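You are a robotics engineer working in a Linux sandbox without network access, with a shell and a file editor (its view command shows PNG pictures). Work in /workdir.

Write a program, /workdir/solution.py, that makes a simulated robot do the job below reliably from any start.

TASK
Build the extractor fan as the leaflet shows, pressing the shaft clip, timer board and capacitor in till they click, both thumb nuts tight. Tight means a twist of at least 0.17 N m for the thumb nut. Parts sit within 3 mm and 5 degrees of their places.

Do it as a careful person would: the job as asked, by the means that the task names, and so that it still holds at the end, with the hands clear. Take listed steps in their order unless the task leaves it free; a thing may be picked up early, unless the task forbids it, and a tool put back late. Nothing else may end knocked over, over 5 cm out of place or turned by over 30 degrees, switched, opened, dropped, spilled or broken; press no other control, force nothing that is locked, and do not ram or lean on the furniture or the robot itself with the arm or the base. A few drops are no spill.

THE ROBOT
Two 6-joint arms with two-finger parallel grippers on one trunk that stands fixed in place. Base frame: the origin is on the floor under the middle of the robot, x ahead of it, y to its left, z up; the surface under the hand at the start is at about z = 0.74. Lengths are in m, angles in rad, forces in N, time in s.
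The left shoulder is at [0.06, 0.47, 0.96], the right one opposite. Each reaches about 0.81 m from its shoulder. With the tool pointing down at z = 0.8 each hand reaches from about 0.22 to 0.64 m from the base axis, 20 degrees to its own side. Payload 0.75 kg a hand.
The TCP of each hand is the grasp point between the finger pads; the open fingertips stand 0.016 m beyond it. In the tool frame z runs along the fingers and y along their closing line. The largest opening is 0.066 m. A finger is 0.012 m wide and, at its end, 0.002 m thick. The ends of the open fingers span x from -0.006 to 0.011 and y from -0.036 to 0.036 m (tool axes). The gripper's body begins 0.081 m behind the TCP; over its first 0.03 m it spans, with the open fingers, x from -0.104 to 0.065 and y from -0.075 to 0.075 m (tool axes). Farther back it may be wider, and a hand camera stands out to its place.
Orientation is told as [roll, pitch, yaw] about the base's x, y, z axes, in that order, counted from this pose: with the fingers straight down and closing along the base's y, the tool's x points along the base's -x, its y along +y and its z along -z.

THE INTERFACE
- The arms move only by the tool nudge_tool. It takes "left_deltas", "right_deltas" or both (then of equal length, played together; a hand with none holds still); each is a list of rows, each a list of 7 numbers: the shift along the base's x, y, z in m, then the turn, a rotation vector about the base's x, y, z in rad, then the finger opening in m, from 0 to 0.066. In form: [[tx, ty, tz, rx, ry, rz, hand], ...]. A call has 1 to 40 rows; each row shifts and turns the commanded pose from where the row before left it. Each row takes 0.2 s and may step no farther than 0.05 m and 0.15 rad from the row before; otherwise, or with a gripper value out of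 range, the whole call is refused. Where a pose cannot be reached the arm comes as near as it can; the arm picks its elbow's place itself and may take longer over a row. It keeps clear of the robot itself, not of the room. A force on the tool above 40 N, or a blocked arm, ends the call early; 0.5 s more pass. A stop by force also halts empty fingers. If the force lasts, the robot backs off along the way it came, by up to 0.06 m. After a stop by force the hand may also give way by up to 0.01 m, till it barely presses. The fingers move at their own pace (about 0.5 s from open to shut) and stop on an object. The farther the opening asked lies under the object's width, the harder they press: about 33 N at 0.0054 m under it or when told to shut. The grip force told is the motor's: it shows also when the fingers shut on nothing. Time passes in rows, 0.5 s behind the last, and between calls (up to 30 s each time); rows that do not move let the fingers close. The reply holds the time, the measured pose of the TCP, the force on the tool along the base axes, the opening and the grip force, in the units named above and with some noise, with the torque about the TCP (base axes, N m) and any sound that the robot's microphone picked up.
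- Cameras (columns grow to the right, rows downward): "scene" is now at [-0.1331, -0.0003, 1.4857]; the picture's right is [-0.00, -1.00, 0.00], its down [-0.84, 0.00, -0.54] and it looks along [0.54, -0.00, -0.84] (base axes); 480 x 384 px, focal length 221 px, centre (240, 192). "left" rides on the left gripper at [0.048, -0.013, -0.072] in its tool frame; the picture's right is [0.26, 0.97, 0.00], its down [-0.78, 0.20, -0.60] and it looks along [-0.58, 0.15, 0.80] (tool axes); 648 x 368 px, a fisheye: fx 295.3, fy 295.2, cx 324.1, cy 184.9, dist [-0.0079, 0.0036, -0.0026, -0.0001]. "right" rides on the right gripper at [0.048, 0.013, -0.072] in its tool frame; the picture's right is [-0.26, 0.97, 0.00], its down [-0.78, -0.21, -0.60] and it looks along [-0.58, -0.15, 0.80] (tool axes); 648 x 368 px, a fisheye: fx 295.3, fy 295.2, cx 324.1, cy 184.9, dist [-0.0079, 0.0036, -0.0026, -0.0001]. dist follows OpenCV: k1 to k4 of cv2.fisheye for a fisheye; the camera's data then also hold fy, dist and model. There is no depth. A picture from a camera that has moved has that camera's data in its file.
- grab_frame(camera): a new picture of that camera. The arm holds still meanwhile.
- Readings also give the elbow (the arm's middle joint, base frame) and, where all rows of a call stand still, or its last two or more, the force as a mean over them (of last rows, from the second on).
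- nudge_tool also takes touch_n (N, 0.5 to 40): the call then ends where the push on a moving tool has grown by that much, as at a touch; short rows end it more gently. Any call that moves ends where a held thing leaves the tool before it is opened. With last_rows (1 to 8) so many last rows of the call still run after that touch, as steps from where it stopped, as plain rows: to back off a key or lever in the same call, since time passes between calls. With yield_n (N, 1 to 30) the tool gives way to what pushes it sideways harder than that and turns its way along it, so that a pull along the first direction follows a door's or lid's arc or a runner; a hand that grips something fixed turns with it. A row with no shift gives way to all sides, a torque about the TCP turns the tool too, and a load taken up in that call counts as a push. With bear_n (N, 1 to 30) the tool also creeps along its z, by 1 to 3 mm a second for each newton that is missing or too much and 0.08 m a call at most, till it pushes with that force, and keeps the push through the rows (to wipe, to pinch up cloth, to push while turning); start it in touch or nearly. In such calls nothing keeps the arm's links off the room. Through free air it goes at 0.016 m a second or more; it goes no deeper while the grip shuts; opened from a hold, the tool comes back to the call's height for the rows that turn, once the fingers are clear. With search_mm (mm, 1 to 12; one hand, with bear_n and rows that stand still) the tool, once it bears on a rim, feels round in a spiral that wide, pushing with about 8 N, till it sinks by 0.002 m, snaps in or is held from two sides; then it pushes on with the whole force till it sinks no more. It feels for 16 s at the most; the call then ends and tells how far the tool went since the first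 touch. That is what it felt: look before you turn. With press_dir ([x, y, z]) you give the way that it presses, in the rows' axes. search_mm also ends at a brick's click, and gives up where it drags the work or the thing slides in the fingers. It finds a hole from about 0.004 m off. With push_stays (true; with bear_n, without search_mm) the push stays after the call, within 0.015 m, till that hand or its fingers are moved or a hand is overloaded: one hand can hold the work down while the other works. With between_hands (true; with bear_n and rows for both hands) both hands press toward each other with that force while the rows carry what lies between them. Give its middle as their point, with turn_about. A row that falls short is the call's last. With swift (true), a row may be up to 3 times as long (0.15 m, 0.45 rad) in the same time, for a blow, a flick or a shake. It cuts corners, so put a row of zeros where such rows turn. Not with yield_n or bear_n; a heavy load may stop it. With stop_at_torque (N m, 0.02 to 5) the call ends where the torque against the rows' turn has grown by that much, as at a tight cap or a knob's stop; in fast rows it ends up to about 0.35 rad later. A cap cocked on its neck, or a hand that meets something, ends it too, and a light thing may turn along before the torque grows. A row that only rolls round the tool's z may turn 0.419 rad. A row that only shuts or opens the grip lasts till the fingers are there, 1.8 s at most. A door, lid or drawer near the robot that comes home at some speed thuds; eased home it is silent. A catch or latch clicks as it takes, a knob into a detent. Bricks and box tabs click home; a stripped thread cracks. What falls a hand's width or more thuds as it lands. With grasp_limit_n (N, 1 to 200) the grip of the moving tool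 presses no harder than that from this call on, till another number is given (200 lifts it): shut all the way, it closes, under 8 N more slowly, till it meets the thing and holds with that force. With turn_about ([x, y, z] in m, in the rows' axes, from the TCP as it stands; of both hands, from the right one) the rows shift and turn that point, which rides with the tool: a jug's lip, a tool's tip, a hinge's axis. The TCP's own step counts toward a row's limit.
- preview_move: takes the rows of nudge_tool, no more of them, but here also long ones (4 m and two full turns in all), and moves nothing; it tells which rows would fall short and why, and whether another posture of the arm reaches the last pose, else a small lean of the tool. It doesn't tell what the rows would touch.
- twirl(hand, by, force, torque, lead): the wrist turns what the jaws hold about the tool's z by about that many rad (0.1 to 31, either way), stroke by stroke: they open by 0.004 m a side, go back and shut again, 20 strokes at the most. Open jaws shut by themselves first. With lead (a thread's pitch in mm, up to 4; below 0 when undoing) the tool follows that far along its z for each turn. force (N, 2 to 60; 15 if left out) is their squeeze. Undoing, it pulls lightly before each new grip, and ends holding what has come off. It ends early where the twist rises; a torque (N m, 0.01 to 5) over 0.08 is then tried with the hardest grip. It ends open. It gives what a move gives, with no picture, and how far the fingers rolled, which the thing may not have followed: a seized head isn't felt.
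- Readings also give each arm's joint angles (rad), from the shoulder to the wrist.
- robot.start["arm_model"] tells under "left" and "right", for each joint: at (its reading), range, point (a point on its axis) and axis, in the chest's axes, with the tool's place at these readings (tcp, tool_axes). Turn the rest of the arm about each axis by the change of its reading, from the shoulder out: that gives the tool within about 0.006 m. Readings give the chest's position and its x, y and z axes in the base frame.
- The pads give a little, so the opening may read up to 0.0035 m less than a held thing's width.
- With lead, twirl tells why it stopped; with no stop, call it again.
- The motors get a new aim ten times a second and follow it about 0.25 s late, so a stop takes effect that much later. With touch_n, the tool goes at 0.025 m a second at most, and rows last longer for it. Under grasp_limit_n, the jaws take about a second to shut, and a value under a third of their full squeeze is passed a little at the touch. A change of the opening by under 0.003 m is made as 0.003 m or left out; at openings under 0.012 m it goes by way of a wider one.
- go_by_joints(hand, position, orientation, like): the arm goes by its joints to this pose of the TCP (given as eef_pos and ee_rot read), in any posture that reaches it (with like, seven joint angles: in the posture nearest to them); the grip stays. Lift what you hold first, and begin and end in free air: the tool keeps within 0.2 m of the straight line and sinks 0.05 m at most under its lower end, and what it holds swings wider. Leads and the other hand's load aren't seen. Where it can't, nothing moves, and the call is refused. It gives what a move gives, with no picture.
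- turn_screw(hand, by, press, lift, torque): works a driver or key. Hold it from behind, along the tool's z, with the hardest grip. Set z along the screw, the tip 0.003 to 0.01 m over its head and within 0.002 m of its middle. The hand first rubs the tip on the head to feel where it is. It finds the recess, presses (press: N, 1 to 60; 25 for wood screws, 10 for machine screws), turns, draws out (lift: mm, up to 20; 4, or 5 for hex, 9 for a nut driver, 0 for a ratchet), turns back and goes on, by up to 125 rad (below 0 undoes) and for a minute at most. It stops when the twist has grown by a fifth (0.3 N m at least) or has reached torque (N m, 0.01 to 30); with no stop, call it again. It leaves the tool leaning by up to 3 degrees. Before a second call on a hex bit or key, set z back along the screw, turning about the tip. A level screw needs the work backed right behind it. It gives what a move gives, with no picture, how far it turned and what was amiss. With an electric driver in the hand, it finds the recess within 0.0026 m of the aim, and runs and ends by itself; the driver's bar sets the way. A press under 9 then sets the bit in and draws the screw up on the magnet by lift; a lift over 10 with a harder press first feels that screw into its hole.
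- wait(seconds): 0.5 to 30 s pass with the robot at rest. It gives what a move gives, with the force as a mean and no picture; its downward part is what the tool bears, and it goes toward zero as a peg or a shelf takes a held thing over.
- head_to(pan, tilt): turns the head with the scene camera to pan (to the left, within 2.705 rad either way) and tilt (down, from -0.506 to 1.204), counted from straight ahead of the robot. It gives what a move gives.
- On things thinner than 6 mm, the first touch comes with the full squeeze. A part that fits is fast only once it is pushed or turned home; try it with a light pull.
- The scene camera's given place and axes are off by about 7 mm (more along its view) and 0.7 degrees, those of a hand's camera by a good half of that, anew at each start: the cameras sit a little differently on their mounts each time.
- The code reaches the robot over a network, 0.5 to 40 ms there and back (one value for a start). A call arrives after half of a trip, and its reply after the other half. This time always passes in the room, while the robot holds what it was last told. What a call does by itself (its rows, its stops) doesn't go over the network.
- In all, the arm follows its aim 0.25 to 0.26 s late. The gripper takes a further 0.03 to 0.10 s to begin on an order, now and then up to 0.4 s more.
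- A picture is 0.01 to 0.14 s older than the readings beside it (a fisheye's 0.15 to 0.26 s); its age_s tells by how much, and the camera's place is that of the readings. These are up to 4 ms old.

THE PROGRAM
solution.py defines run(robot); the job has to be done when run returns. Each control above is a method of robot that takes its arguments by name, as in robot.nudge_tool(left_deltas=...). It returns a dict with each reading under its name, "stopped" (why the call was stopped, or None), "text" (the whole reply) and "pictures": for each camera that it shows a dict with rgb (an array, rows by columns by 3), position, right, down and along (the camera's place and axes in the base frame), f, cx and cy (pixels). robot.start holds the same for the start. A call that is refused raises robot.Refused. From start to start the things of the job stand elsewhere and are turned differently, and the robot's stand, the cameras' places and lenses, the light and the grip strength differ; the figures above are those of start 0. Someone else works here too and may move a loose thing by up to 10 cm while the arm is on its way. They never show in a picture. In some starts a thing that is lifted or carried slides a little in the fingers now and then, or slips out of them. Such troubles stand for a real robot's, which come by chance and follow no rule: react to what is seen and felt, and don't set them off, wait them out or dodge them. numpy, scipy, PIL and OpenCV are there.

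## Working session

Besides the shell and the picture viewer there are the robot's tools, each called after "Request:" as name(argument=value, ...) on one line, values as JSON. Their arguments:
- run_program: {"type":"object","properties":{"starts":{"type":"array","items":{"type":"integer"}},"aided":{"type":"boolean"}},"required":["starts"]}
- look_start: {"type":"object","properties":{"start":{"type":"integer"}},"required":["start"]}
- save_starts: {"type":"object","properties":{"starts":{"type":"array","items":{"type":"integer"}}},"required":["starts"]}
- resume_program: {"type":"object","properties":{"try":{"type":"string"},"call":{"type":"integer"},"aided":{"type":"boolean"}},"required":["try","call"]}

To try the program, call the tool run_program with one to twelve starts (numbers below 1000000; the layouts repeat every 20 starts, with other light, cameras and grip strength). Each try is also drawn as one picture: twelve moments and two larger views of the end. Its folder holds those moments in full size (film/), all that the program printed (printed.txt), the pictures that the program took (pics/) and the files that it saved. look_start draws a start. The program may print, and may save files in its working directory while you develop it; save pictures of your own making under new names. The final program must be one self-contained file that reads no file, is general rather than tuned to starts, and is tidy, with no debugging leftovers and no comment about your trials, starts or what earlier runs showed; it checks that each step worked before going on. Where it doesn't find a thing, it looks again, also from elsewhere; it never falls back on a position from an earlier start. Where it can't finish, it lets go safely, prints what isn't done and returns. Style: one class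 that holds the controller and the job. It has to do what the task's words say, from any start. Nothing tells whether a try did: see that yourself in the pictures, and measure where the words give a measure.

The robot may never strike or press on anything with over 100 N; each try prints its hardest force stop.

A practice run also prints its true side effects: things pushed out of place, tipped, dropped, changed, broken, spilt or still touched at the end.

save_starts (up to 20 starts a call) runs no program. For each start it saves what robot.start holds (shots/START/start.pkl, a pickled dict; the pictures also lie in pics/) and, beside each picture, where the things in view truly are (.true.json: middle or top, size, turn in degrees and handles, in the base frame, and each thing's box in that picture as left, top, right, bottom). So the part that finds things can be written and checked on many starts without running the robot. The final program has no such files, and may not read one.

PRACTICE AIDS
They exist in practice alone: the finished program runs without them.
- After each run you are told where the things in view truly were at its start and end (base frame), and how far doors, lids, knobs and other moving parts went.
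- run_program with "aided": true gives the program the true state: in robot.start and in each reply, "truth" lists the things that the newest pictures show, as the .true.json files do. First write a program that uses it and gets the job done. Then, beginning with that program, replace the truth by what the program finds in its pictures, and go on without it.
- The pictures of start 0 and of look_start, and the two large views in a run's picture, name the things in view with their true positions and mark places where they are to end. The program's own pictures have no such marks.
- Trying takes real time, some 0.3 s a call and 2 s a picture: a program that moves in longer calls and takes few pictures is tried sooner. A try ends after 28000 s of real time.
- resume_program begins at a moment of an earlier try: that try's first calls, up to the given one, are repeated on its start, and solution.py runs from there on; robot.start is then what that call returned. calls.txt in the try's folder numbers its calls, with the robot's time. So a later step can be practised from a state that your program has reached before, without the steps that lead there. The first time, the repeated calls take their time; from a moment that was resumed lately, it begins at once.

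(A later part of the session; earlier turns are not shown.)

```bash
cd /workdir && cat src/c_fit.py src/cc_parts.py
```

```text
# ---------------------------------------------------------------- fitting a model to a picture

def in_sight(view, points, blockers):
    """Which points lie in the picture with neither the fingers nor a blocker before them."""
    eye = view["camera"][:3, 3]
    free = in_frame(view["lens"], project(view["lens"], apply(inv(view["camera"]), points)))
    for where, solids, margin in [(view["tool"], view["fingers"], 0.8), *[(w, s, 0.3) for w, s in blockers]]:
        free &= ~hidden(apply(inv(where), points), apply(inv(where), eye), solids, margin)
    return free


def visible_edges(view, shape, place, blockers):
    """The edges of a shape at a place that the camera can see, in the base frame."""
    eye = apply(inv(place), view["camera"][:3, 3])
    edges = outline(shape, eye)
    edges = edges[~hidden(edges[:, :3], eye, shape["solids"])]
    points, turn = apply(place, edges[:, :3]), place[:3, :3].T
    return np.c_[points, edges[:, 3:6] @ turn, edges[:, 6:9] @ turn, edges[:, 9]][in_sight(view, points, blockers)]


def edge_pixels(view, edges):
    """Where edges lie in the picture: pixel, tangent, normal and half width."""
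    local = inv(view["camera"])
    centre, ahead, aside = (project(view["lens"], apply(local, edges[:, :3] + shift))
                            for shift in (0, edges[:, 3:6] * 0.5, edges[:, 6:9]))
    tangent = (ahead - centre) / (norm(ahead - centre, axis=1)[:, None] + 1e-9)
    normal = np.c_[-tangent[:, 1], tangent[:, 0]]
    half = ((aside - centre) * normal).sum(1)
    normal *= np.where(half < 0, -1, 1)[:, None]
    return centre, tangent, normal, np.where(edges[:, 9] <= SLOT, np.abs(half).clip(1), 0)


def find_edges(view, edges, reach):
    """The strongest fitting edge near each model edge: its pixel, normal, offset and weight."""
    centre, tangent, normal, half = edge_pixels(view, edges)
    offsets = np.arange(-reach, reach + 0.01, 0.5)

    def slope(shift):
        spots = centre[:, None] + (offsets + shift[:, None])[..., None] * normal[:, None]
        return sum(sample(view["features"], spots + (along * tangent + 0.7 * normal)[:, None])
                   - sample(view["features"], spots + (along * tangent - 0.7 * normal)[:, None])
                   for along in (-1.3, 0, 1.3)) / 3

    kind = edges[:, 9:].astype(int)
    change = slope(-half) - (slope(half) * (kind <= SLOT)[..., None] if (kind <= SLOT).any() else 0)
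    strength = np.where(kind == STEP, norm(change, axis=2), (change * CONTRAST[kind]).sum(2))
    peaks = (strength[:, 1:-1] >= strength[:, :-2]) & (strength[:, 1:-1] >= strength[:, 2:])
    merit = peaks * np.sqrt(strength[:, 1:-1].clip(0)) * np.exp(-0.7 * (offsets[1:-1] / reach) ** 2)
    best, each = merit.argmax(1) + 1, np.arange(len(edges))
    before, top, after = (strength[each, best + k] for k in (-1, 0, 1))
    offset = offsets[best] + 0.25 * np.clip((before - after) / (before - 2 * top + after - 1e-9), -2, 2)
    weight = np.clip((top - 3) / 12, 0, 1) * (merit.max(1) > 0)
    return centre + normal * offset[:, None], normal, offset, weight


def shifted(place, axes, change):
    return axes @ pose(change[:3], change[3:]) @ inv(axes) @ place


def refine(view, shape, prior, sigma, axes, blockers, change, reaches):
    """Gauss-Newton steps on a change of the prior place, given in axes and held back by sigma."""
    local = inv(view["camera"])
    information, found, count = np.zeros((6, 6)), 0.0, 0
    for reach in reaches:
        place = shifted(prior, axes, change)
        edges = visible_edges(view, shape, place, blockers)
        count = len(edges)
        if count < 8:
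            break
        target, normal, _, weight = find_edges(view, edges, reach)
        own = apply(inv(place), edges[:, :3])

        def across(trial):
            return (project(view["lens"], apply(local @ shifted(prior, axes, trial), own)) * normal).sum(1)

        goal, start, first = (target * normal).sum(1), across(change), change
        steps = np.array([1e-2] * 3 + [1e-4] * 3)
        jacobian = np.stack([(across(change + d) - start) / s for d, s in zip(np.diag(steps), steps)], 1)
        for scale in (0.5, 0.3, 0.2, 0.2):
            miss = goal - start - jacobian @ (change - first)
            trust = weight / (1 + (miss / (scale * reach)) ** 2) ** 2 * (4 / reach ** 2)
            information = jacobian.T @ (jacobian * trust[:, None])
            change = change + np.linalg.solve(information + np.diag(sigma ** -2.0),
                                              jacobian.T @ (trust * miss) - change / sigma ** 2)
        found = (weight * np.exp(-(miss / 0.8) ** 2)).sum()
    return {"place": shifted(prior, axes, change), "change": change, "information": information,
            "found": found, "match": found / max(count, 20)}


def guesses(view, shape, prior, sigma, axes, blockers, tries):
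    """Promising changes of the prior place, from a random search on a blurred picture."""
    edges = visible_edges(view, shape, prior, blockers)
    if len(edges) < 8:
        return []
    edges = edges[::1 + len(edges) // 160]
    _, _, normal, half = edge_pixels(view, edges)
    own, local = apply(inv(axes), edges[:, :3]), inv(view["camera"]) @ axes
    kind, random = edges[:, 9].astype(int), np.random.default_rng(0)

    def scores(changes, blur):
        image = cv2.GaussianBlur(view["features"], (0, 0), blur)
        moved = own @ Rotation.from_rotvec(changes[:, 3:]).as_matrix().transpose(0, 2, 1) + changes[:, None, :3]
        pixels = project(view["lens"], apply(local, moved))
        step = normal * (half + 1.6 * blur)[:, None]
        low, middle, high = (sample(image, pixels + k * step) for k in (-1, 0, 1))
        ridge, slope = (((change * CONTRAST[kind]).sum(2)) for change in (2 * middle - low - high, high - low))
        strength = np.where(kind <= SLOT, ridge - np.abs(slope) / 2, np.where(kind == STEP, norm(high - low, axis=2), slope) / 2)
        return (np.tanh(strength.clip(0) / 20) * in_frame(view["lens"], pixels)).mean(1) \
            - 0.004 * ((changes / sigma) ** 2).sum(1)

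    changes = random.normal(size=(tries, 6)) * sigma
    changes = changes[np.argsort(-scores(changes, 2.5))[:12]]
    for spread, blur in ((0.3, 2.5), (0.2, 2.0), (0.12, 1.6), (0.07, 1.2)):
        near = changes[:, None] + random.normal(size=(12, tries // 30, 6)) * sigma * spread
        near[:, 0] = changes
        merit = scores(near.reshape(-1, 6), blur).reshape(12, -1)
        changes = near[np.arange(12), merit.argmax(1)]
    return list(changes[np.argsort(-merit.max(1))[:4]])


def fit(view, shape, prior, sigma, axes=None, blockers=(), tries=0):
    """The place near the prior where the shape matches the picture best.

    sigma tells how far it may be shifted (mm) and turned (degrees) along and about the given axes."""
    sigma = np.r_[sigma[:3], np.radians(sigma[3:])]
    axes = prior if axes is None else axes
    starts = [np.zeros(6)] + (guesses(view, shape, prior, sigma, axes, blockers, tries) if tries else [])
    fits = [refine(view, shape, prior, sigma, axes, blockers, start, (6, 4, 2.5, 2)) for start in starts]
    return max(fits, key=lambda f: f["found"] - 0.3 * ((f["change"] / sigma) ** 2).sum())


# ---------------------------------------------------------------- searching pictures by colour

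WOOD = (0, 0, -0.15)


def silhouette(view, points):
    """The pixels that the hull of these points covers."""
    mask = np.zeros(view["rgb"].shape[:2], np.uint8)
    pixels = project(view["lens"], apply(inv(view["camera"]), points))
    return cv2.fillConvexPoly(mask, cv2.convexHull(np.round(pixels).astype(np.int32)), 1) > 0


def tints(view):
    """Warmth, greenness and brightness of each pixel against the table's, and which pixels show the room."""
    red, green, blue = cv2.split(np.log(cv2.GaussianBlur(view["rgb"].astype(np.float32), (0, 0), 0.8) + 8))
    colours = np.dstack([red - blue, green - (red + blue) / 2, (red + green + blue) / 3])
    shown = in_frame(view["lens"], np.dstack(np.mgrid[:368, :648][::-1]), 6)
    for half in np.split(finger_skin(view["width"]), 2):
        for z in range(16, -70, -8):
            shown &= ~silhouette(view, apply(view["tool"], half[np.abs(half[:, 2] - z + 4) < 9] * (1.15, 1, 1)))
    pixels = project(view["lens"], apply(inv(view["camera"]), corners(range(200, 720, 10), range(-400, 650, 10), (TABLE,))))
    table = sample(colours, pixels[sample(shown.astype(np.float32), pixels) > 0.9])
    return colours - np.median(table[table[:, 0] >= np.median(table[:, 0])], 0), shown


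def likeness(colours, colour):
    return np.exp(-(((colours - np.float32(colour)) / np.float32([0.33, 0.13, 0.8])) ** 2).sum(-1))


def likely_spots(views, masks, colour, filled, free, height, count=30):
    """The spots on the table where the pictures most look like a patch of this colour and size."""
    step = 6 if filled > 60 else 3 if filled > 12 else 2
    grid = np.mgrid[100:900:step, -620:860:step, 1:2].transpose(1, 2, 3, 0)[:, :, 0] * (1, 1, TABLE + height)
    radius = norm(np.mgrid[-free - 12:free + 13:step, -free - 12:free + 13:step], axis=0)
    kernels = [(radius <= filled).astype(np.float32), ((radius >= free) & (radius <= free + 12)).astype(np.float32)]
    sums = np.zeros(grid.shape[:2] + (3,), np.float32)
    for view, mask in zip(views, masks):
        x, y, z = view["camera"][:3, 3]
        near = np.hypot(grid[:, :1, 0] - x, grid[:1, :, 1] - y) < 1.4 * (z - TABLE)
        layers = np.dstack([likeness(view["tints"], colour) * mask, likeness(view["tints"], WOOD) * mask, mask])
        sums[near] += sample(layers, project(view["lens"], apply(inv(view["camera"]), grid[near])))
    inside, around = (cv2.filter2D(sums, -1, k / k.sum()) for k in kernels)
    inside, around = (share[..., :2] / (share[..., 2:] + 0.2) for share in (inside, around))
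    merit = (inside - around)[..., 0] * np.minimum(1.5 * around[..., 1], 1) ** 2 * (grid[..., 0] > 190) * (grid[..., 0] < 790)
    spots = []
    while len(spots) < count and merit.max() > 0.06:
        spot = grid.reshape(-1, 3)[merit.argmax()]
        spots.append((spot, merit.max()))
        merit[norm(grid - spot, axis=2) < max(filled, 20)] = 0
    return spots



# ---------------------------------------------------------------- how the parts are held and where they go
# Per part: the width between the fingers, the height of the fingertips on it, the squeeze (N), and in how many
# turns about its axis it is the same.
HANDLING = {"housing": (4, 40, 200, 1), "mount": (4, 10, 15, 24), "flap": (3, 51, 200, 1), "motor": (6, 25, 200, 24),
            "impeller": (16, 5, 200, 24), "clip": (15, 2.5, 200, 24), "capacitor": (25, 36, 200, 24),
            "board": (1.6, 43, 200, 1), "ring": (52, 4.5, 20, 24), "filter": (58, 4, 20, 24),
            "cover": (34.5, 28.5, 200, 2), "nut": (24, 3, 200, 24)}
# Per part, in the leaflet's order: where it sits in the housing, how far above that it first meets its seat, below
# which height it has surely entered, and how hard it is pressed in (N).
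SEATS = {"mount": ((*AXIS, 4), 8, 4.5, 10), "flap": ((-48.9, 64.1, 4), 47, 42, 8),
         "motor": ((*AXIS, 4), 18, 14, 18), "impeller": ((*AXIS, 26), 24, 20, 12),
         "clip": ((*AXIS, 41), 9, 5.5, 20), "board": ((60, -34, 6), 13, 6, 20),
         "capacitor": ((*SOCKET, 4), 17, 13.5, 20), "ring": ((*AXIS, 50.3), 6, 2.5, 5),
         "filter": ((*AXIS, 53), 12, 8, 5), "cover": ((0, 0, 46), 15, 11, 6),
         "nut 1": ((*STUDS[0], 77.3), 7, 3.5, 3), "nut 2": ((*STUDS[1], 77.3), 7, 3.5, 3)}
CLICKING = ("clip", "board", "capacitor")
STANDING = ("flap", "board")
NUTS = ("nut 1", "nut 2")
# Per part, in the order in which they are looked for: its colour against the table's (warmth, greenness,
# brightness), a radius that it fills, one that it leaves free, and the height at which that holds.
LOOKS = {"housing": ((-0.53, -0.04, 0.4), 70, 125, 30), "cover": ((-0.53, -0.04, 0.6), 72, 122, 22),
         "board": ((-0.5, 0.23, 0), 10, 32, 50), "flap": ((0.35, 0.16, 0.15), 10, 32, 45),
         "ring": ((-0.6, -0.05, 0.3), 50, 57, 3), "impeller": ((-1.2, -0.03, 0.1), 34, 44, 12),
         "filter": ((-0.55, -0.04, 0.5), 25, 33, 12), "capacitor": ((-0.55, -0.05, 0.65), 15, 33, 15),
         "mount": ((-0.4, -0.05, -0.55), 23, 29, 10), "clip": ((0.4, -0.42, 0), 6, 12, 7),
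         "nut": ((-0.55, -0.04, 0.6), 10, 17, 10), "motor": ((-0.42, -0.05, 0.3), 17, 24, 16)}
PARTS = (*list(LOOKS)[:-2], *NUTS, "motor")
# For parts whose outline is the same both ways round: the half turn, points on the marked face, its normal, and
# weights (of the three tints, of how much the face looks up, and of 1) whose sum is positive for the marked face.
MARKS = {"capacitor": (pose((0, 0, 54), (np.pi, 0, 0)), circle(5, 54, count=8), UP, (0, 0, -3, 3, -2.25)),
         "board": (pose(turn=(0, 0, np.pi)), corners((1,), (-16, -12, -8, 8, 12, 16), (21, 25, 29)), (1, 0, 0),
                   (0, -5, 0, 0, 1.5))}
# How far a part may lie from where it was taken (mm and degrees along and about the tool's axes), and after a slide.
PLAY = {"housing": (3, 1, 2, 2, 4, 4), "cover": (0.8, 0.6, 1, 1, 1.5, 1.5), "mount": (1, 0.6, 1, 1.5, 2, 1.5)}
FIRM, SLIDE = (0.6, 0.5, 0.9, 0.5, 1, 0.5), (2.5, 0, 5, 0, 12, 0)
RELAY_COST, LEEWAY = 1.5, 3.0
TIGHT, SNUG, STROKE, PITCH, THREAD = 0.28, 0.215, 2.2, 0.8, 5.0
PECKS = np.vstack([np.zeros((2, 3)), circle(1.0, count=5), circle(2.0, count=8)])
LEANS = (0, 0.2, 0.4, 0.6, 0.75, 0.9)
SURVEY = ((290, 100, -0.3), (440, 170, -0.2), (540, 280, 0.15), (440, 380, -0.3), (440, 560, -0.3), (290, 500, -0.3))
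SIDES = ((0, 0.1), (0, 0.5), (0.7, 0.45), (0.9, 0), (1.9, 0), (-0.7, 0.45), (-0.9, 0), (-1.9, 0))
LYING = pose((0, 0, 12.5), (0, np.pi / 2, 0)) @ pose((0, 0, -27))
PLATFORM = [box((0, 192), (-620, 620), (0, 108))]
LEAFLET = [box((x, x + 20), (-700, 500), (0, 2 * (x - 750))) for x in range(770, 900, 20)]


def kind_of(name):
    return name.split()[0]


@cache
def footprint(name):
    """Points on a part's outside, close enough together to check it against the map."""
    points = np.vstack([corner for _, corner in SHAPES[kind_of(name)]["solids"]])
    low, high = points.min(0), points.max(0)
    grid = corners(*[np.linspace(a, b, int((b - a) / 10) + 2) for a, b in zip(low[:2], high[:2])], (low[2], high[2]))
    if name != "holder" and HANDLING[kind_of(name)][3] > 2:
        grid = np.vstack([grid[norm(grid[:, :2], axis=1) < high[0]], circle(high[0], low[2], count=24),
                          circle(high[0], high[2], count=24)])
    return grid


def pinch(tips, heading, lean, ahead=2.0):
    """The tool pose that has the pads round an upright line, with the fingertips reaching down to this point of it."""
    return tool_at(tips + (7 * np.cos(lean) + 5.5 * abs(np.sin(lean))) * UP, heading, lean) @ pose((-ahead, 0, -9))


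@cache
def grasps(name):
    """The ways to hold a part: the tool's pose in the part's frame, the width between the fingers and a cost."""
    kind = kind_of(name)
    width, tips = HANDLING[kind][:2]

    def grasp(x, y, heading, lean, cost=0.0):
        return pinch((x, y, tips), heading, lean, 0 if kind == "nut" else 2), width, cost

    if kind == "housing":
        return [grasp(AXIS[0] + 54 * np.cos(a), 54 * np.sin(a), a + side, lean, 1.5 * a * a)
                for a in np.linspace(-0.9, 0.9, 7) for side in (-np.pi / 2, np.pi / 2) for lean in LEANS[:5]]
    if kind in STANDING:
        along = 0 if kind == "flap" else np.pi / 2
        return [grasp(0, 0, along + flip, lean) for flip in (0, np.pi) for lean in (-0.4, -0.2, *LEANS[:5])]
    if kind == "capacitor":
        tip, slopes = pose((-2, 0, -10)), np.radians((-142, -135, -125, -110, -90, -70, -55, -45, -38))
        return [grasp(0, 0, 0, 0),
                *[(tool_at((0, 0, z), 0, side * slope) @ tip, width, abs(z - 30) / 40)
                  for z in (30, 14, 44) for slope in slopes for side in (-1, 1)],
                *[(pose((0, 0, 27), (0, 0, turn)) @ pose(turn=(side * np.pi / 2, 0, 0)) @ raised(tip, -short), 54, 0.5 + short / 3)
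                  for turn in (0, np.pi / 24) for side in (-1, 1) for short in (0, 6)],
                *[(pose((0, 0, z), (skew, 0, 0)) @ tool_at((0, 0, 0), 0, slope) @ tip, 54, 3 + 3 * abs(skew))
                  for z in (14, 40) for skew in (-0.8, -0.4, 0.4, 0.8) for slope in (*slopes[[0, -1]], *-slopes[[0, -1]])]]
    if kind == "mount":
        return [grasp(0, 21, 0, lean) for lean in LEANS]
    if kind == "cover":
        return [grasp(0, 0, heading, lean) for heading in np.arange(12) * np.pi / 12 for lean in (*LEANS, 1.0)]
    return [grasp(0, 0, 0, lean) for lean in LEANS]


def tampers(name):
    """The ways to press on a fitted part with the shut fingertips, as grasps of the housing."""
    top = np.add(SEATS[name][0], footprint(name)[:, 2].max() * UP)
    headings = (0, np.pi) if name == "board" else np.arange(12) * np.pi / 6
    return [(tool_at(top, heading, lean) @ pose((-2, 0, -TIP)), 0.0, 0.0) for heading in headings for lean in (0, 0.2)]


@cache
def braces(name):
    """Tool poses in the housing's frame that hold the other stud, out of the way of a hand that turns this nut."""
    x, y, _ = SEATS[name][0]
    tools = [pinch((-x, -y, 75.3), heading, lean) for heading in np.arange(24) * np.pi / 12 for lean in (0.2, 0.4, 0.6, 0.75)]
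    return np.array([tool for tool in tools if norm(apply(tool, HAND_SKIN)[:, :2] - (x, y), axis=1).min() > 132])


def equivalents(name, place):
    count = HANDLING[kind_of(name)][3]
    return np.array([place @ pose(turn=(0, 0, 2 * np.pi * i / count)) for i in range(count)])


def rests(name, x, y):
    """The ways in which a part can lie at a spot on the table."""
    turns = np.arange(12) * np.pi / 6
    if name == "capacitor":
        return [flat(x, y)] + [flat(x, y, yaw) @ LYING for yaw in turns]
    if name in ("cover", "housing"):
        return [flat(x, y, yaw) for yaw in turns[:6 if name == "cover" else 12]]
    return [] if name in STANDING else [flat(x, y)]


def free_places(name, heights):
    """Places on the table, within reach, where a part could be put down."""
    heights, step = widened(heights, 22), 60 if name in ("cover", "housing", "capacitor") else 30
    places = [place for x in range(240, 560, step) for y in range(-420, 421, step) for place in rests(name, x, y)]
    return [place for place in places if headroom(heights, apply(place, footprint(name))) > -1]


def stances(name, x, y):
    """The ways in which a part may be found at a spot."""
    if name in STANDING:
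        return [flat(x, y, yaw, TABLE + 10) for yaw in np.arange(6) * np.pi / 6]
    return rests(name, x, y)[:7] if name == "capacitor" else rests(name, x, y)
```

```bash
cd /workdir && cat src/d_robot.py src/dd_survey.py
```

```text
class FanBuilder:
    """Drives both arms, keeps track of the parts and builds the fan."""

    class Failed(Exception):
        """A step did not work."""

    class Lost(Failed):
        """The named thing is not where it should be."""

    def __init__(self, robot):
        self.robot = robot
        self.reading = dict(robot.start)
        self.chain = {hand: self.read_chain(hand) for hand in HANDS}
        self.zero = {hand: np.zeros(6) for hand in HANDS}
        self.mount = {hand: self.read_mount(hand) for hand in HANDS}
        self.mount_error = {hand: np.zeros(6) for hand in HANDS}
        self.aim = {hand: pose(self.read_pose(hand)[:3, 3]) @ TOOL_DOWN for hand in HANDS}
        self.opening = {hand: OPEN for hand in HANDS}
        self.lag = {hand: np.array([[0, -6, 2, 0, -20, 0], [5.5, 13, 7, 2.5, 2.5, 5]]).T / 1000 for hand in HANDS}
        self.lag_doubt = {hand: np.tile(np.diag([0.01, 0.003]) ** 2, (6, 1, 1)) for hand in HANDS}
        self.sightings = []
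        self.housing_moves = 0
        self.clicked = False
        self.where = {}
        self.fitted = []
        self.turned = dict.fromkeys(NUTS, 0.0)
        self.twists = {name: [0.0] for name in NUTS}
        self.held = dict.fromkeys(HANDS)
        self.taken = dict.fromkeys(HANDS)
        self.source = dict.fromkeys(HANDS)
#INIT

    # ------------------------------------------------------------ kinematics

    def read_chain(self, hand):
        arm = self.reading["arm_model"][hand]
        chest = np.eye(4)
        chest[:3, :3] = np.transpose(self.reading["chest axes"])
        chest[:3, 3] = np.multiply(self.reading["chest position"], 1000)
        tool = pose(np.multiply(arm["tcp"], 1000), Rotation.from_matrix(np.transpose(arm["tool_axes"])).as_rotvec())
        axes = np.array(arm["axis"])[JOINTS] @ chest[:3, :3].T
        return {"at": np.array(arm["at"])[JOINTS], "range": np.array(arm["range"])[JOINTS], "tool": chest @ tool,
                "points": apply(chest, np.array(arm["point"])[JOINTS] * 1000), "axes": axes / norm(axes, axis=1)[:, None]}

    def read_pose(self, hand):
        turn = Rotation.from_euler("xyz", self.reading[hand + "_ee_rot"]).as_rotvec()
        return pose(np.multiply(self.reading[hand + "_eef_pos"], 1000), turn) @ TOOL_DOWN

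    def read_mount(self, hand):
        picture = self.reading["pictures"][hand]
        turn = Rotation.from_matrix(np.transpose([picture[key] for key in ("right", "down", "along")])).as_rotvec()
        return inv(self.read_pose(hand)) @ pose(np.multiply(picture["position"], 1000), turn)

    def forward(self, hand, joints):
        """The tool pose at these joint angles, and its Jacobian."""
        chain = self.chain[hand]
        moved, points, axes = np.eye(4), np.empty((6, 3)), np.empty((6, 3))
        for i, angle in enumerate(joints - chain["at"]):
            points[i], axes[i] = apply(moved, chain["points"][i]), moved[:3, :3] @ chain["axes"][i]
            step = pose(turn=axes[i] * angle)
            step[:3, 3] = points[i] - step[:3, :3] @ points[i]
            moved = step @ moved
        tool = moved @ chain["tool"]
        return tool, np.vstack([np.cross(axes, tool[:3, 3] - points).T, axes.T])

    def solve(self, hand, target, joints):
        """Joint angles near the given ones for a tool pose, and by how much they miss it."""
        weights = np.array([1, 1, 1, 200, 200, 200])
        low, high = self.chain[hand]["range"].T
        for _ in range(30):
            tool, jacobian = self.forward(hand, joints)
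            miss = np.r_[target[:3, 3] - tool[:3, 3], cv2.Rodrigues(target[:3, :3] @ tool[:3, :3].T)[0][:, 0]] * weights
            if norm(miss) < 0.02:
                break
            jacobian = jacobian * weights[:, None]
            step = np.linalg.solve(jacobian.T @ jacobian + 20 * np.eye(6), jacobian.T @ miss)
            joints = np.clip(joints + step * min(1, 0.4 / np.abs(step).max()), low + 0.01, high - 0.01)
        return joints, norm(miss)

    def joints(self, hand):
        """The joint angles as the motors tell them."""
        return self.solve(hand, self.read_pose(hand), np.array(self.reading[hand + "_joint angles"])[JOINTS])[0]

    def tool(self, hand):
        """Where the tool truly is."""
        return self.forward(hand, self.joints(hand) + self.zero[hand])[0]

    def width(self, hand):
        return self.reading[hand + "_width"] * 1000

    # ------------------------------------------------------------ motion

    def call(self, control, **arguments):
        try:
            reply = getattr(self.robot, control)(**arguments)
        except self.robot.Refused as refusal:
            raise self.Failed(f"{control} was refused: {refusal}") from refusal
        self.reading.update(reply)
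        self.clicked |= any(text.startswith("heard") and "snap" in text for text in reply["text"].split("\n"))
        return reply

    def resync(self, hand):
        """Takes up the commanded pose again after the robot has changed it by itself."""
        self.aim[hand] = self.forward(hand, self.joints(hand) + self.lag[hand][:, 0])[0]
        self.lag_doubt[hand][:, 0, 0] += 0.02 ** 2

    def send(self, hand, aims, **options):
        """Commands these poses one after the other; tells whether all of them were played."""
        rows, last = [], self.aim[hand]
        for aim in aims:
            shift, turn = (aim[:3, 3] - last[:3, 3]) / 1000, turn_of(aim @ inv(last))
            pieces = int(max(norm(shift) / 0.049, norm(turn) / 0.148)) + 1
            rows += [[*map(float, np.r_[shift, turn] / pieces), self.opening[hand] / 1000]] * pieces
            last = aim
        self.aim[hand] = last
        rows += [[0.0] * 6 + [self.opening[hand] / 1000]] * 2
        for first in range(0, len(rows), 40):
            reply = self.call("nudge_tool", **{hand + "_deltas": rows[first:first + 40]}, **options)
            if reply["stopped"] or "out of reach" in reply["text"]:
                for each in HANDS:
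                    self.resync(each)
                if self.held[hand] and "left the tool" in str(reply["stopped"]):
                    self.lose(hand)
                return False
        return True

    def drive(self, hand, course, loads=None, learn=True):
        """Follows true joint angles, leading each joint by its sag and friction and by the load it is to exert."""
        start = last = self.joints(hand) + self.zero[hand]
        side, aims = np.zeros(6), []
        for i, joints in enumerate(course):
            side = np.clip(side + (joints - last) / 0.0012, -1, 1)
            asked = joints - self.zero[hand] + self.lag[hand][:, 0] + self.lag[hand][:, 1] * side
            if loads is not None:
                asked = asked + self.forward(hand, joints)[1].T @ loads[i] / STIFFNESS
            aims.append(self.forward(hand, asked)[0])
            last = joints
        done = self.send(hand, aims)
        if done and learn:
            self.learn_lag(hand, asked, side, self.joints(hand) + self.zero[hand] - start)
        return done

    def learn_lag(self, hand, asked, side, travel):
        """A Kalman step on each joint's sag and friction."""
        behind = asked - self.joints(hand)
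        for i in range(6):
            doubt = self.lag_doubt[hand][i]
            doubt += np.diag([0.0007 ** 2 + (0.012 * norm(travel[:3])) ** 2, 0.0003 ** 2])
            way = side[i] if abs(side[i]) == 1 else np.sign(travel[i]) * (abs(travel[i]) > 0.004)
            if way:
                row = np.array([1, way])
                gain = doubt @ row / (row @ doubt @ row + 0.002 ** 2)
                self.lag[hand][i] += gain * (behind[i] - row @ self.lag[hand][i])
                self.lag[hand][i, 1] = np.clip(self.lag[hand][i, 1], 0.001, 0.04)
                doubt -= np.outer(gain, row @ doubt)

    def course(self, hand, targets):
        joints, course = self.joints(hand) + self.zero[hand], []
        for target in targets:
            joints = self.solve(hand, target, joints)[0]
            course.append(joints)
        return course

    def move(self, hand, target, pace=25.0, learn=True):
        """A straight move at so many mm a row."""
        return self.drive(hand, self.course(hand, straight(self.tool(hand), target, pace)), learn=learn)

    def settle(self, hand, target, slack=0.5, tries=6, point=(0, 0, TIP)):
        """Corrects till the given point of the tool is within slack of where the target pose puts it."""
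        for _ in range(tries):
            tool = self.tool(hand)
            miss = apply(target, point) - apply(tool, point)
            if norm(miss * (1, 1, 0.6)) < slack and norm(turn_of(target @ inv(tool))) < 0.012 + 0.01 * slack:
                return True
            self.move(hand, target)
        return False

    def travel(self, hand, target, gap=25.0):
        """Goes up, across by the joints and down to the target, clear of everything known."""
        heights, skin = widened(self.heights(), 14), np.vstack([finger_skin(self.opening[hand])[::3], HAND_SKIN])
        if self.held[hand]:
            name, hold = self.held[hand]
            skin = np.vstack([skin, apply(hold, footprint(name))])
        for _ in range(3):
            start = self.tool(hand)
            begin, end = postures(hand, np.array([within_reach(hand, start), within_reach(hand, target)]))[0]
            count = int(max(norm(target[:3, 3] - start[:3, 3]) / 30, np.abs(end - begin).max() / 0.11)) + 2
            across = [self.forward(hand, joints)[0] for joints in np.linspace(begin, end, count)]
            level = max(tool[2, 3] + gap - headroom(heights, apply(tool, skin)) for tool in across)
            across = [within_reach(hand, raised(tool, max(level, z) - tool[2, 3]))
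                      for tool, z in zip(across, np.linspace(start[2, 3], target[2, 3], count))]
            if self.drive(hand, self.course(hand, straight(start, across[0], 15) + across[1:]
                                            + straight(across[-1], target, 15))):
                return
        raise self.Failed("the arm did not get through")

    def press(self, hand, target, force, rows=3, before=0.0):
        """Aims at the target and bears down on what is in the way, from one force to another."""
        joints = self.course(hand, [target])[0]
        loads = [np.array([0, 0, -f, 0, 0, 0]) for f in np.linspace(before, force, rows + 1)[1:]]
        return self.drive(hand, [joints] * rows, loads, learn=False)

    def grip(self, hand, opening, force=None):
        self.opening[hand] = float(np.clip(opening, 0, OPEN))
        self.send(hand, [self.aim[hand]], **({} if force is None else {"grasp_limit_n": force}))
        return self.width(hand)

    # ------------------------------------------------------------ seeing and calibrating

    def look(self, hand):
        picture = self.call("grab_frame", camera=hand)["pictures"][hand]
        view = {"hand": hand, "rgb": picture["rgb"], "features": features(picture["rgb"]), "joints": self.joints(hand),
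                "lens": (picture["f"], picture["fy"], picture["cx"], picture["cy"], *picture["dist"]),
                "fingers": fingers(self.width(hand)), "width": self.width(hand)}
        view["tints"], view["shown"] = tints(self.locate_view(view))
        return view

    def camera(self, hand, joints, zero, error):
        tool = self.forward(hand, joints + zero)[0]
        return tool, tool @ pose(error[:3]) @ self.mount[hand] @ pose(turn=error[3:])

    def locate_view(self, view):
        hand = view["hand"]
        view["tool"], view["camera"] = self.camera(hand, view["joints"], self.zero[hand], self.mount_error[hand])
        return view

    def sight_housing(self, view, sigma, tries):
        """Measures the camera against the housing and keeps that for the calibration."""
        axes = pose(self.where["housing"][:3, 3] + (0, 0, 50))
        found = fit(view, SHAPES["housing"], self.where["housing"], sigma, axes, tries=tries)
        if found["match"] < 0.5 or found["found"] < 70:
            return False
        spread = inv(found["information"] * 2 + np.diag([0.01] * 3 + [100] * 3)) + np.diag([0.15] * 3 + [0.001] * 3) ** 2
        self.sightings.append({"hand": view["hand"], "joints": view["joints"], "stand": self.housing_moves,
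                               "seen": inv(view["camera"]) @ found["place"], "root": np.linalg.cholesky(inv(spread)).T})
        self.calibrate()
        return True

    def calibrate(self):
        """Finds the joints' zeros, the cameras' seats and the housing's places that fit all sightings."""
        stands = sorted({s["stand"] for s in self.sightings})
        spread = np.tile([0.02, 0.006, 0.006, 0.035, 0.03, 0.04, 2.5, 2.5, 2.5, 0.006, 0.006, 0.006], 2)
        guess = [np.r_[self.zero[hand], self.mount_error[hand]] for hand in HANDS]
        for stand in stands:
            s = next(s for s in self.sightings if s["stand"] == stand)
            hand = s["hand"]
            place = self.camera(hand, s["joints"], self.zero[hand], self.mount_error[hand])[1] @ s["seen"]
            guess.append([place[0, 3], place[1, 3], yaw_of(place)])

        def misses(x):
            out = [x[:24] / spread]
            for s in self.sightings:
                own = x[12 * HANDS.index(s["hand"]):][:12]
                seen = self.camera(s["hand"], s["joints"], own[:6], own[6:])[1] @ s["seen"]
                true = flat(*x[24 + 3 * stands.index(s["stand"]):][:3])
                shift = apply(seen, (0, 0, 50)) - apply(true, (0, 0, 50))
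                out.append(s["root"] @ np.r_[shift, cv2.Rodrigues(seen[:3, :3] @ true[:3, :3].T)[0][:, 0]])
            return np.concatenate(out)

        scale = np.r_[spread, [5, 5, 0.05] * len(stands)]
        x = least_squares(misses, np.concatenate(guess), x_scale=scale, loss="soft_l1", f_scale=2, max_nfev=15).x
        for i, hand in enumerate(HANDS):
            self.zero[hand], self.mount_error[hand] = x[12 * i:12 * i + 6], x[12 * i + 6:12 * i + 12]
        self.put("housing", flat(*x[-3:]))
        return norm(misses(x)[24:].reshape(-1, 6), axis=1)

    def weed_sightings(self):
        """Drops the sightings that don't agree with the others."""
        while self.sightings:
            errors = self.calibrate()
            worst = self.sightings[errors.argmax()]
            if errors.max() < 7 or sum(s["hand"] == worst["hand"] and s["stand"] == worst["stand"] for s in self.sightings) < 4:
                self.note("calibrated", errors, *[np.r_[self.zero[h] * 1000, self.mount_error[h][:3]] for h in HANDS])
                return
            del self.sightings[errors.argmax()]


    # ------------------------------------------------------------ finding things

    def vantage(self, hand, point, turn, lean, distance):
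        """The reachable tool pose that shows a point most nearly from the wished side, slope and distance."""
        choices = corners(turn * np.linspace(1, 0, 5), lean + np.arange(0, 1.05, 0.15), distance * 1.2 ** np.arange(6))
        choices = choices[np.argsort(norm((choices - (turn, lean, distance)) / (0.5, 0.25, 80), axis=1))]
        tools = np.array([tool_at(point, bearing(hand, point) + side, slope) @ pose((0.33 * far - 48, 0, 72 - 0.94 * far))
                          for side, slope, far in choices])
        heights, skin = widened(self.heights(), 20), np.vstack([finger_skin(OPEN)[::3], HAND_SKIN])
        for tool in tools[strain(hand, tools) < 2]:
            points = apply(tool, skin)
            if headroom(heights, points) > 25 and points[:, 2].min() > TABLE + 110:
                return tool
        return None

    def look_from(self, hand, tool):
        self.park(OTHER[hand])
        if not self.held[hand]:
            self.opening[hand] = OPEN
        self.travel(hand, tool)
        return self.look(hand)

    def survey(self, hand, turn=0.0):
        """Pictures of one side of the table."""
        side = 1 if hand == "left" else -1
        return [self.look_from(hand, within_reach(hand, tool_at((x, side * y, 1040), turn, lean))) for x, y, lean in SURVEY]

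    def study_housing(self, hand, sides):
        """Calibrates an arm by looking at the housing from several sides."""
        been = []
        for turn, lean in sides:
            tool = self.vantage(hand, self.where["housing"][:3, 3] + (0, 0, 40), turn, lean, 210)
            if tool is None or any(np.allclose(tool, other) for other in been):
                continue
            been.append(tool)
            rough = sum(s["hand"] == hand and s["stand"] == self.housing_moves for s in self.sightings) < 3
            seen = self.sight_housing(self.look_from(hand, tool), (12, 12, 6, 3, 3, 4) if rough else (3, 3, 3, 1, 1, 1), 3000 if rough else 600)
            self.note("study", hand, turn, lean, seen)

    def detect(self, views, name, slack=1.0):
        """Searches the pictures for a part, leaving out what is known; gives its place or None."""
        kind, masks = kind_of(name), []
        colour, filled, free, height = LOOKS[kind]
        lift = SEATS[name][0][2] if name in self.fitted else 0
        unknown = {name, "holder"} | (set(STANDING) if name in STANDING else set())
        unknown |= {"housing", *self.fitted} if name in ("housing", *self.fitted) else set()
        for view in views:
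            masks.append(view["shown"].copy())
            for other, place in self.where.items():
                if other not in unknown:
                    masks[-1] &= ~silhouette(view, apply(place, footprint(other)))
        best, best_merit = None, 0.0
        for spot, contrast in likely_spots(views, masks, colour, filled, free, height + lift):
            if contrast < best_merit / 2:
                break
            patch = spot + np.vstack([circle(filled), circle(filled / 2)])
            worth = [sample(mask.astype(np.float32), project(v["lens"], apply(inv(v["camera"]), patch))).mean()
                     - norm(spot - v["camera"][:3, 3]) / 1200 for v, mask in zip(views, masks)]
            chosen = [views[i] for i in np.argsort(worth)[::-1][:2] if worth[i] > max(max(worth) - 0.25, 0)]
            if not chosen:
                continue
            sigma = np.array([6 + filled / 12] * 2 + [1, 0.5, 0.5, 0]) * slack + (0, 0, 0, 0, 0, 12)
            fits = [self.match(chosen[0], name, raised(place, lift), sigma) for place in stances(name, *spot[:2])]
            fits = [max(fits, key=lambda f: f["found"] * f["match"])]
            fits += [self.match(view, name, fits[0]["place"], sigma * (0.6, 0.6, 1, 1, 1, 0.2)) for view in chosen[1:]]
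            match = np.mean([f["match"] for f in fits])
            self.note("candidate", name, spot[:2], contrast, [round(float(f["match"]), 2) for f in fits])
            if fits[0]["match"] > 0.4 and match > 0.35 and match * contrast > best_merit:
                best, best_merit = fits[0]["place"], match * contrast
        return best

    def beside_board(self, views, name):
        """Searches the pictures for a part in the holder's other slot; gives its place or None."""
        if "board" not in self.where:
            return None
        board = self.where["board"]
        views = sorted(views, key=lambda view: norm(view["camera"][:3, 3] - board[:3, 3]))[:6]
        places = [flat(*apply(board, (side, 0, 0))[:2], yaw_of(board) + np.pi / 2, TABLE + 10) for side in (-47, 47)]
        best = max((self.match(view, name, place, (4, 4, 1, 0.5, 0.5, 3)) for place in places for view in views),
                   key=lambda found: found["found"] * found["match"])
        return best["place"] if best["match"] > 0.5 else None

    def match(self, view, name, place, sigma, tries=600):
        axes = pose(apply(place, footprint(name).mean(0)))
        return fit(view, SHAPES[kind_of(name)], place, np.array(sigma, float), axes, self.blockers(view, name), tries)

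    def face(self, views, name):
        """Turns a part's place round if its marked face shows on the other side; tells how sure that is."""
        turn, points, normal, weights = MARKS[name]
        evidence = 0.0
        for view in views:
            found = self.match(view, name, self.where[name], (5, 5, 1, 0.5, 0.5, 2))
            for sign, place in ((1, found["place"]), (-1, found["place"] @ turn)):
                sight = apply(inv(place), view["camera"][:3, 3]) - points.mean(0)
                pixels = project(view["lens"], apply(inv(view["camera"]) @ place, points))
                if found["match"] > 0.45 and sight @ normal > 0.33 * norm(sight) \
                        and in_sight(view, apply(place, points), self.blockers(view, name)).all():
                    colour = np.median(sample(view["tints"], pixels), 0)
                    marked = np.clip(np.r_[colour, place[2, :3] @ normal, 1] @ weights, -1, 1)
                    self.note("face", name, sign, marked, sight @ normal / norm(sight))
                    evidence += sign * marked
        if evidence < 0:
            self.where[name] = self.where[name] @ turn
        return abs(evidence)

    def orient(self, views, name):
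        """Makes sure which way round a part lies, looking at it from the side if the pictures leave a doubt."""
        views, point = list(views), apply(self.where[name], MARKS[name][1].mean(0))
        hand = nearest_hand(point)
        normal = self.where[name][:3, :3] @ MARKS[name][2]
        turn = wrap(2 * (np.arctan2(normal[1], normal[0]) - bearing(hand, point))) / 2
        for side, lean in ((turn, 0.35), (turn - np.copysign(np.pi, turn), 0.35), (turn, 0.6), (0, 0)):
            if self.face(views, name) > 1.4:
                return
            tool = self.vantage(hand, point, side, lean, 170)
            if tool is not None:
                views.append(self.look_from(hand, tool))
        self.face(views, name)

    def find_parts(self):
        """Looks the table over, calibrates both arms on the housing and finds every part."""
        views = []
        for turn in (0.0, 0.7, -0.7):
            views += self.survey("left", turn) + self.survey("right", turn)
            if "housing" not in self.where:
                place = self.detect(views, "housing", 3.0)
                if place is None:
                    continue
                self.put("housing", flat(*place[:2, 3], yaw_of(place)))
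                for hand in HANDS:
                    self.study_housing(hand, SIDES)
                for view in views:
                    self.sight_housing(self.locate_view(view), (3, 3, 3, 1, 1, 1), 600)
                self.weed_sightings()
            for name in PARTS:
                for finder in (self.beside_board, self.detect)[name != "flap":]:
                    place = None if name in self.where else finder([self.locate_view(view) for view in views], name)
                    if place is not None:
                        self.put(name, place)
            if all(name in self.where for name in PARTS):
                break
        else:
            raise self.Failed("not found: " + ", ".join(name for name in PARTS if name not in self.where))
        self.place_holder()
        for name in MARKS:
            self.orient(views, name)
        for name in SEATS:
            point = apply(self.where[name], footprint(name).mean(0))
            hand = nearest_hand(point)
            tool = self.vantage(hand, point, 0, 0, 170) if span(hand, point) > 700 else None
            if tool is not None:
                self.spot(self.look_from(hand, tool), name, (8, 8, 1, 0.3, 0.3, 5))

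    def place_holder(self):
        """The holder lies between the flap and the board, which stand in it."""
        flap, board = self.where["flap"][:2, 3], self.where["board"][:2, 3]
        yaw = np.arctan2(*(board - flap)[::-1]) - np.pi / 2
        self.where["holder"] = flat(*(flap + board) / 2, yaw)
        if abs(wrap(yaw_of(self.where["flap"]) - yaw)) > np.pi / 2:
            self.where["flap"] = self.where["flap"] @ pose(turn=(0, 0, np.pi))

    def shift_holder(self, name, last):
        """Takes it that the holder, with what else stands in it, went along with a part that was moved."""
        turn = wrap(2 * (yaw_of(self.where[name]) - yaw_of(last))) / 2
        change = flat(*self.where[name][:2, 3], turn) @ inv(flat(*last[:2, 3]))
        for other in {"holder", *STANDING} - {name, *self.fitted}:
            self.where[other] = change @ self.where[other]

    def search(self, point):
        """Takes more and more pictures: first round about a point, then all over the table."""
        hand, views = nearest_hand(point), []
        for turn in (0, 0.9, -0.9):
            tool = self.vantage(hand, point, turn, 0, 300)
            if tool is not None:
                views.append(self.look_from(hand, tool))
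                yield views
        for each in (hand, OTHER[hand]):
            views += self.survey(each)
            yield views

    def find_again(self, name):
        """Looks for a thing that is not where it was; the closed fan is known by its cover."""
        sought = "cover" if name == "housing" and "cover" in self.fitted else name
        last = self.where[sought]
        for views in self.search(np.r_[apply(last, footprint(sought).mean(0))[:2], TABLE]):
            place = self.detect(views, sought, 2.0 if name == "housing" else 1.0)
            if place is None:
                continue
            self.note("found again", name, place[:3, 3] - last[:3, 3])
            if sought != name:
                place = max(equivalents(sought, place), key=lambda p: p[:3, 0] @ last[:3, 0]) @ inv(last) @ self.where[name]
            self.put(name, flat(*place[:2, 3], yaw_of(place)) if name == "housing" else place)
            if name in MARKS:
                self.orient(views, name)
            if name in STANDING and norm((last - self.where["holder"])[:2, 3]) < 40:
                self.shift_holder(name, last)
            return
        raise self.Failed(f"the {name} can't be found")
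```

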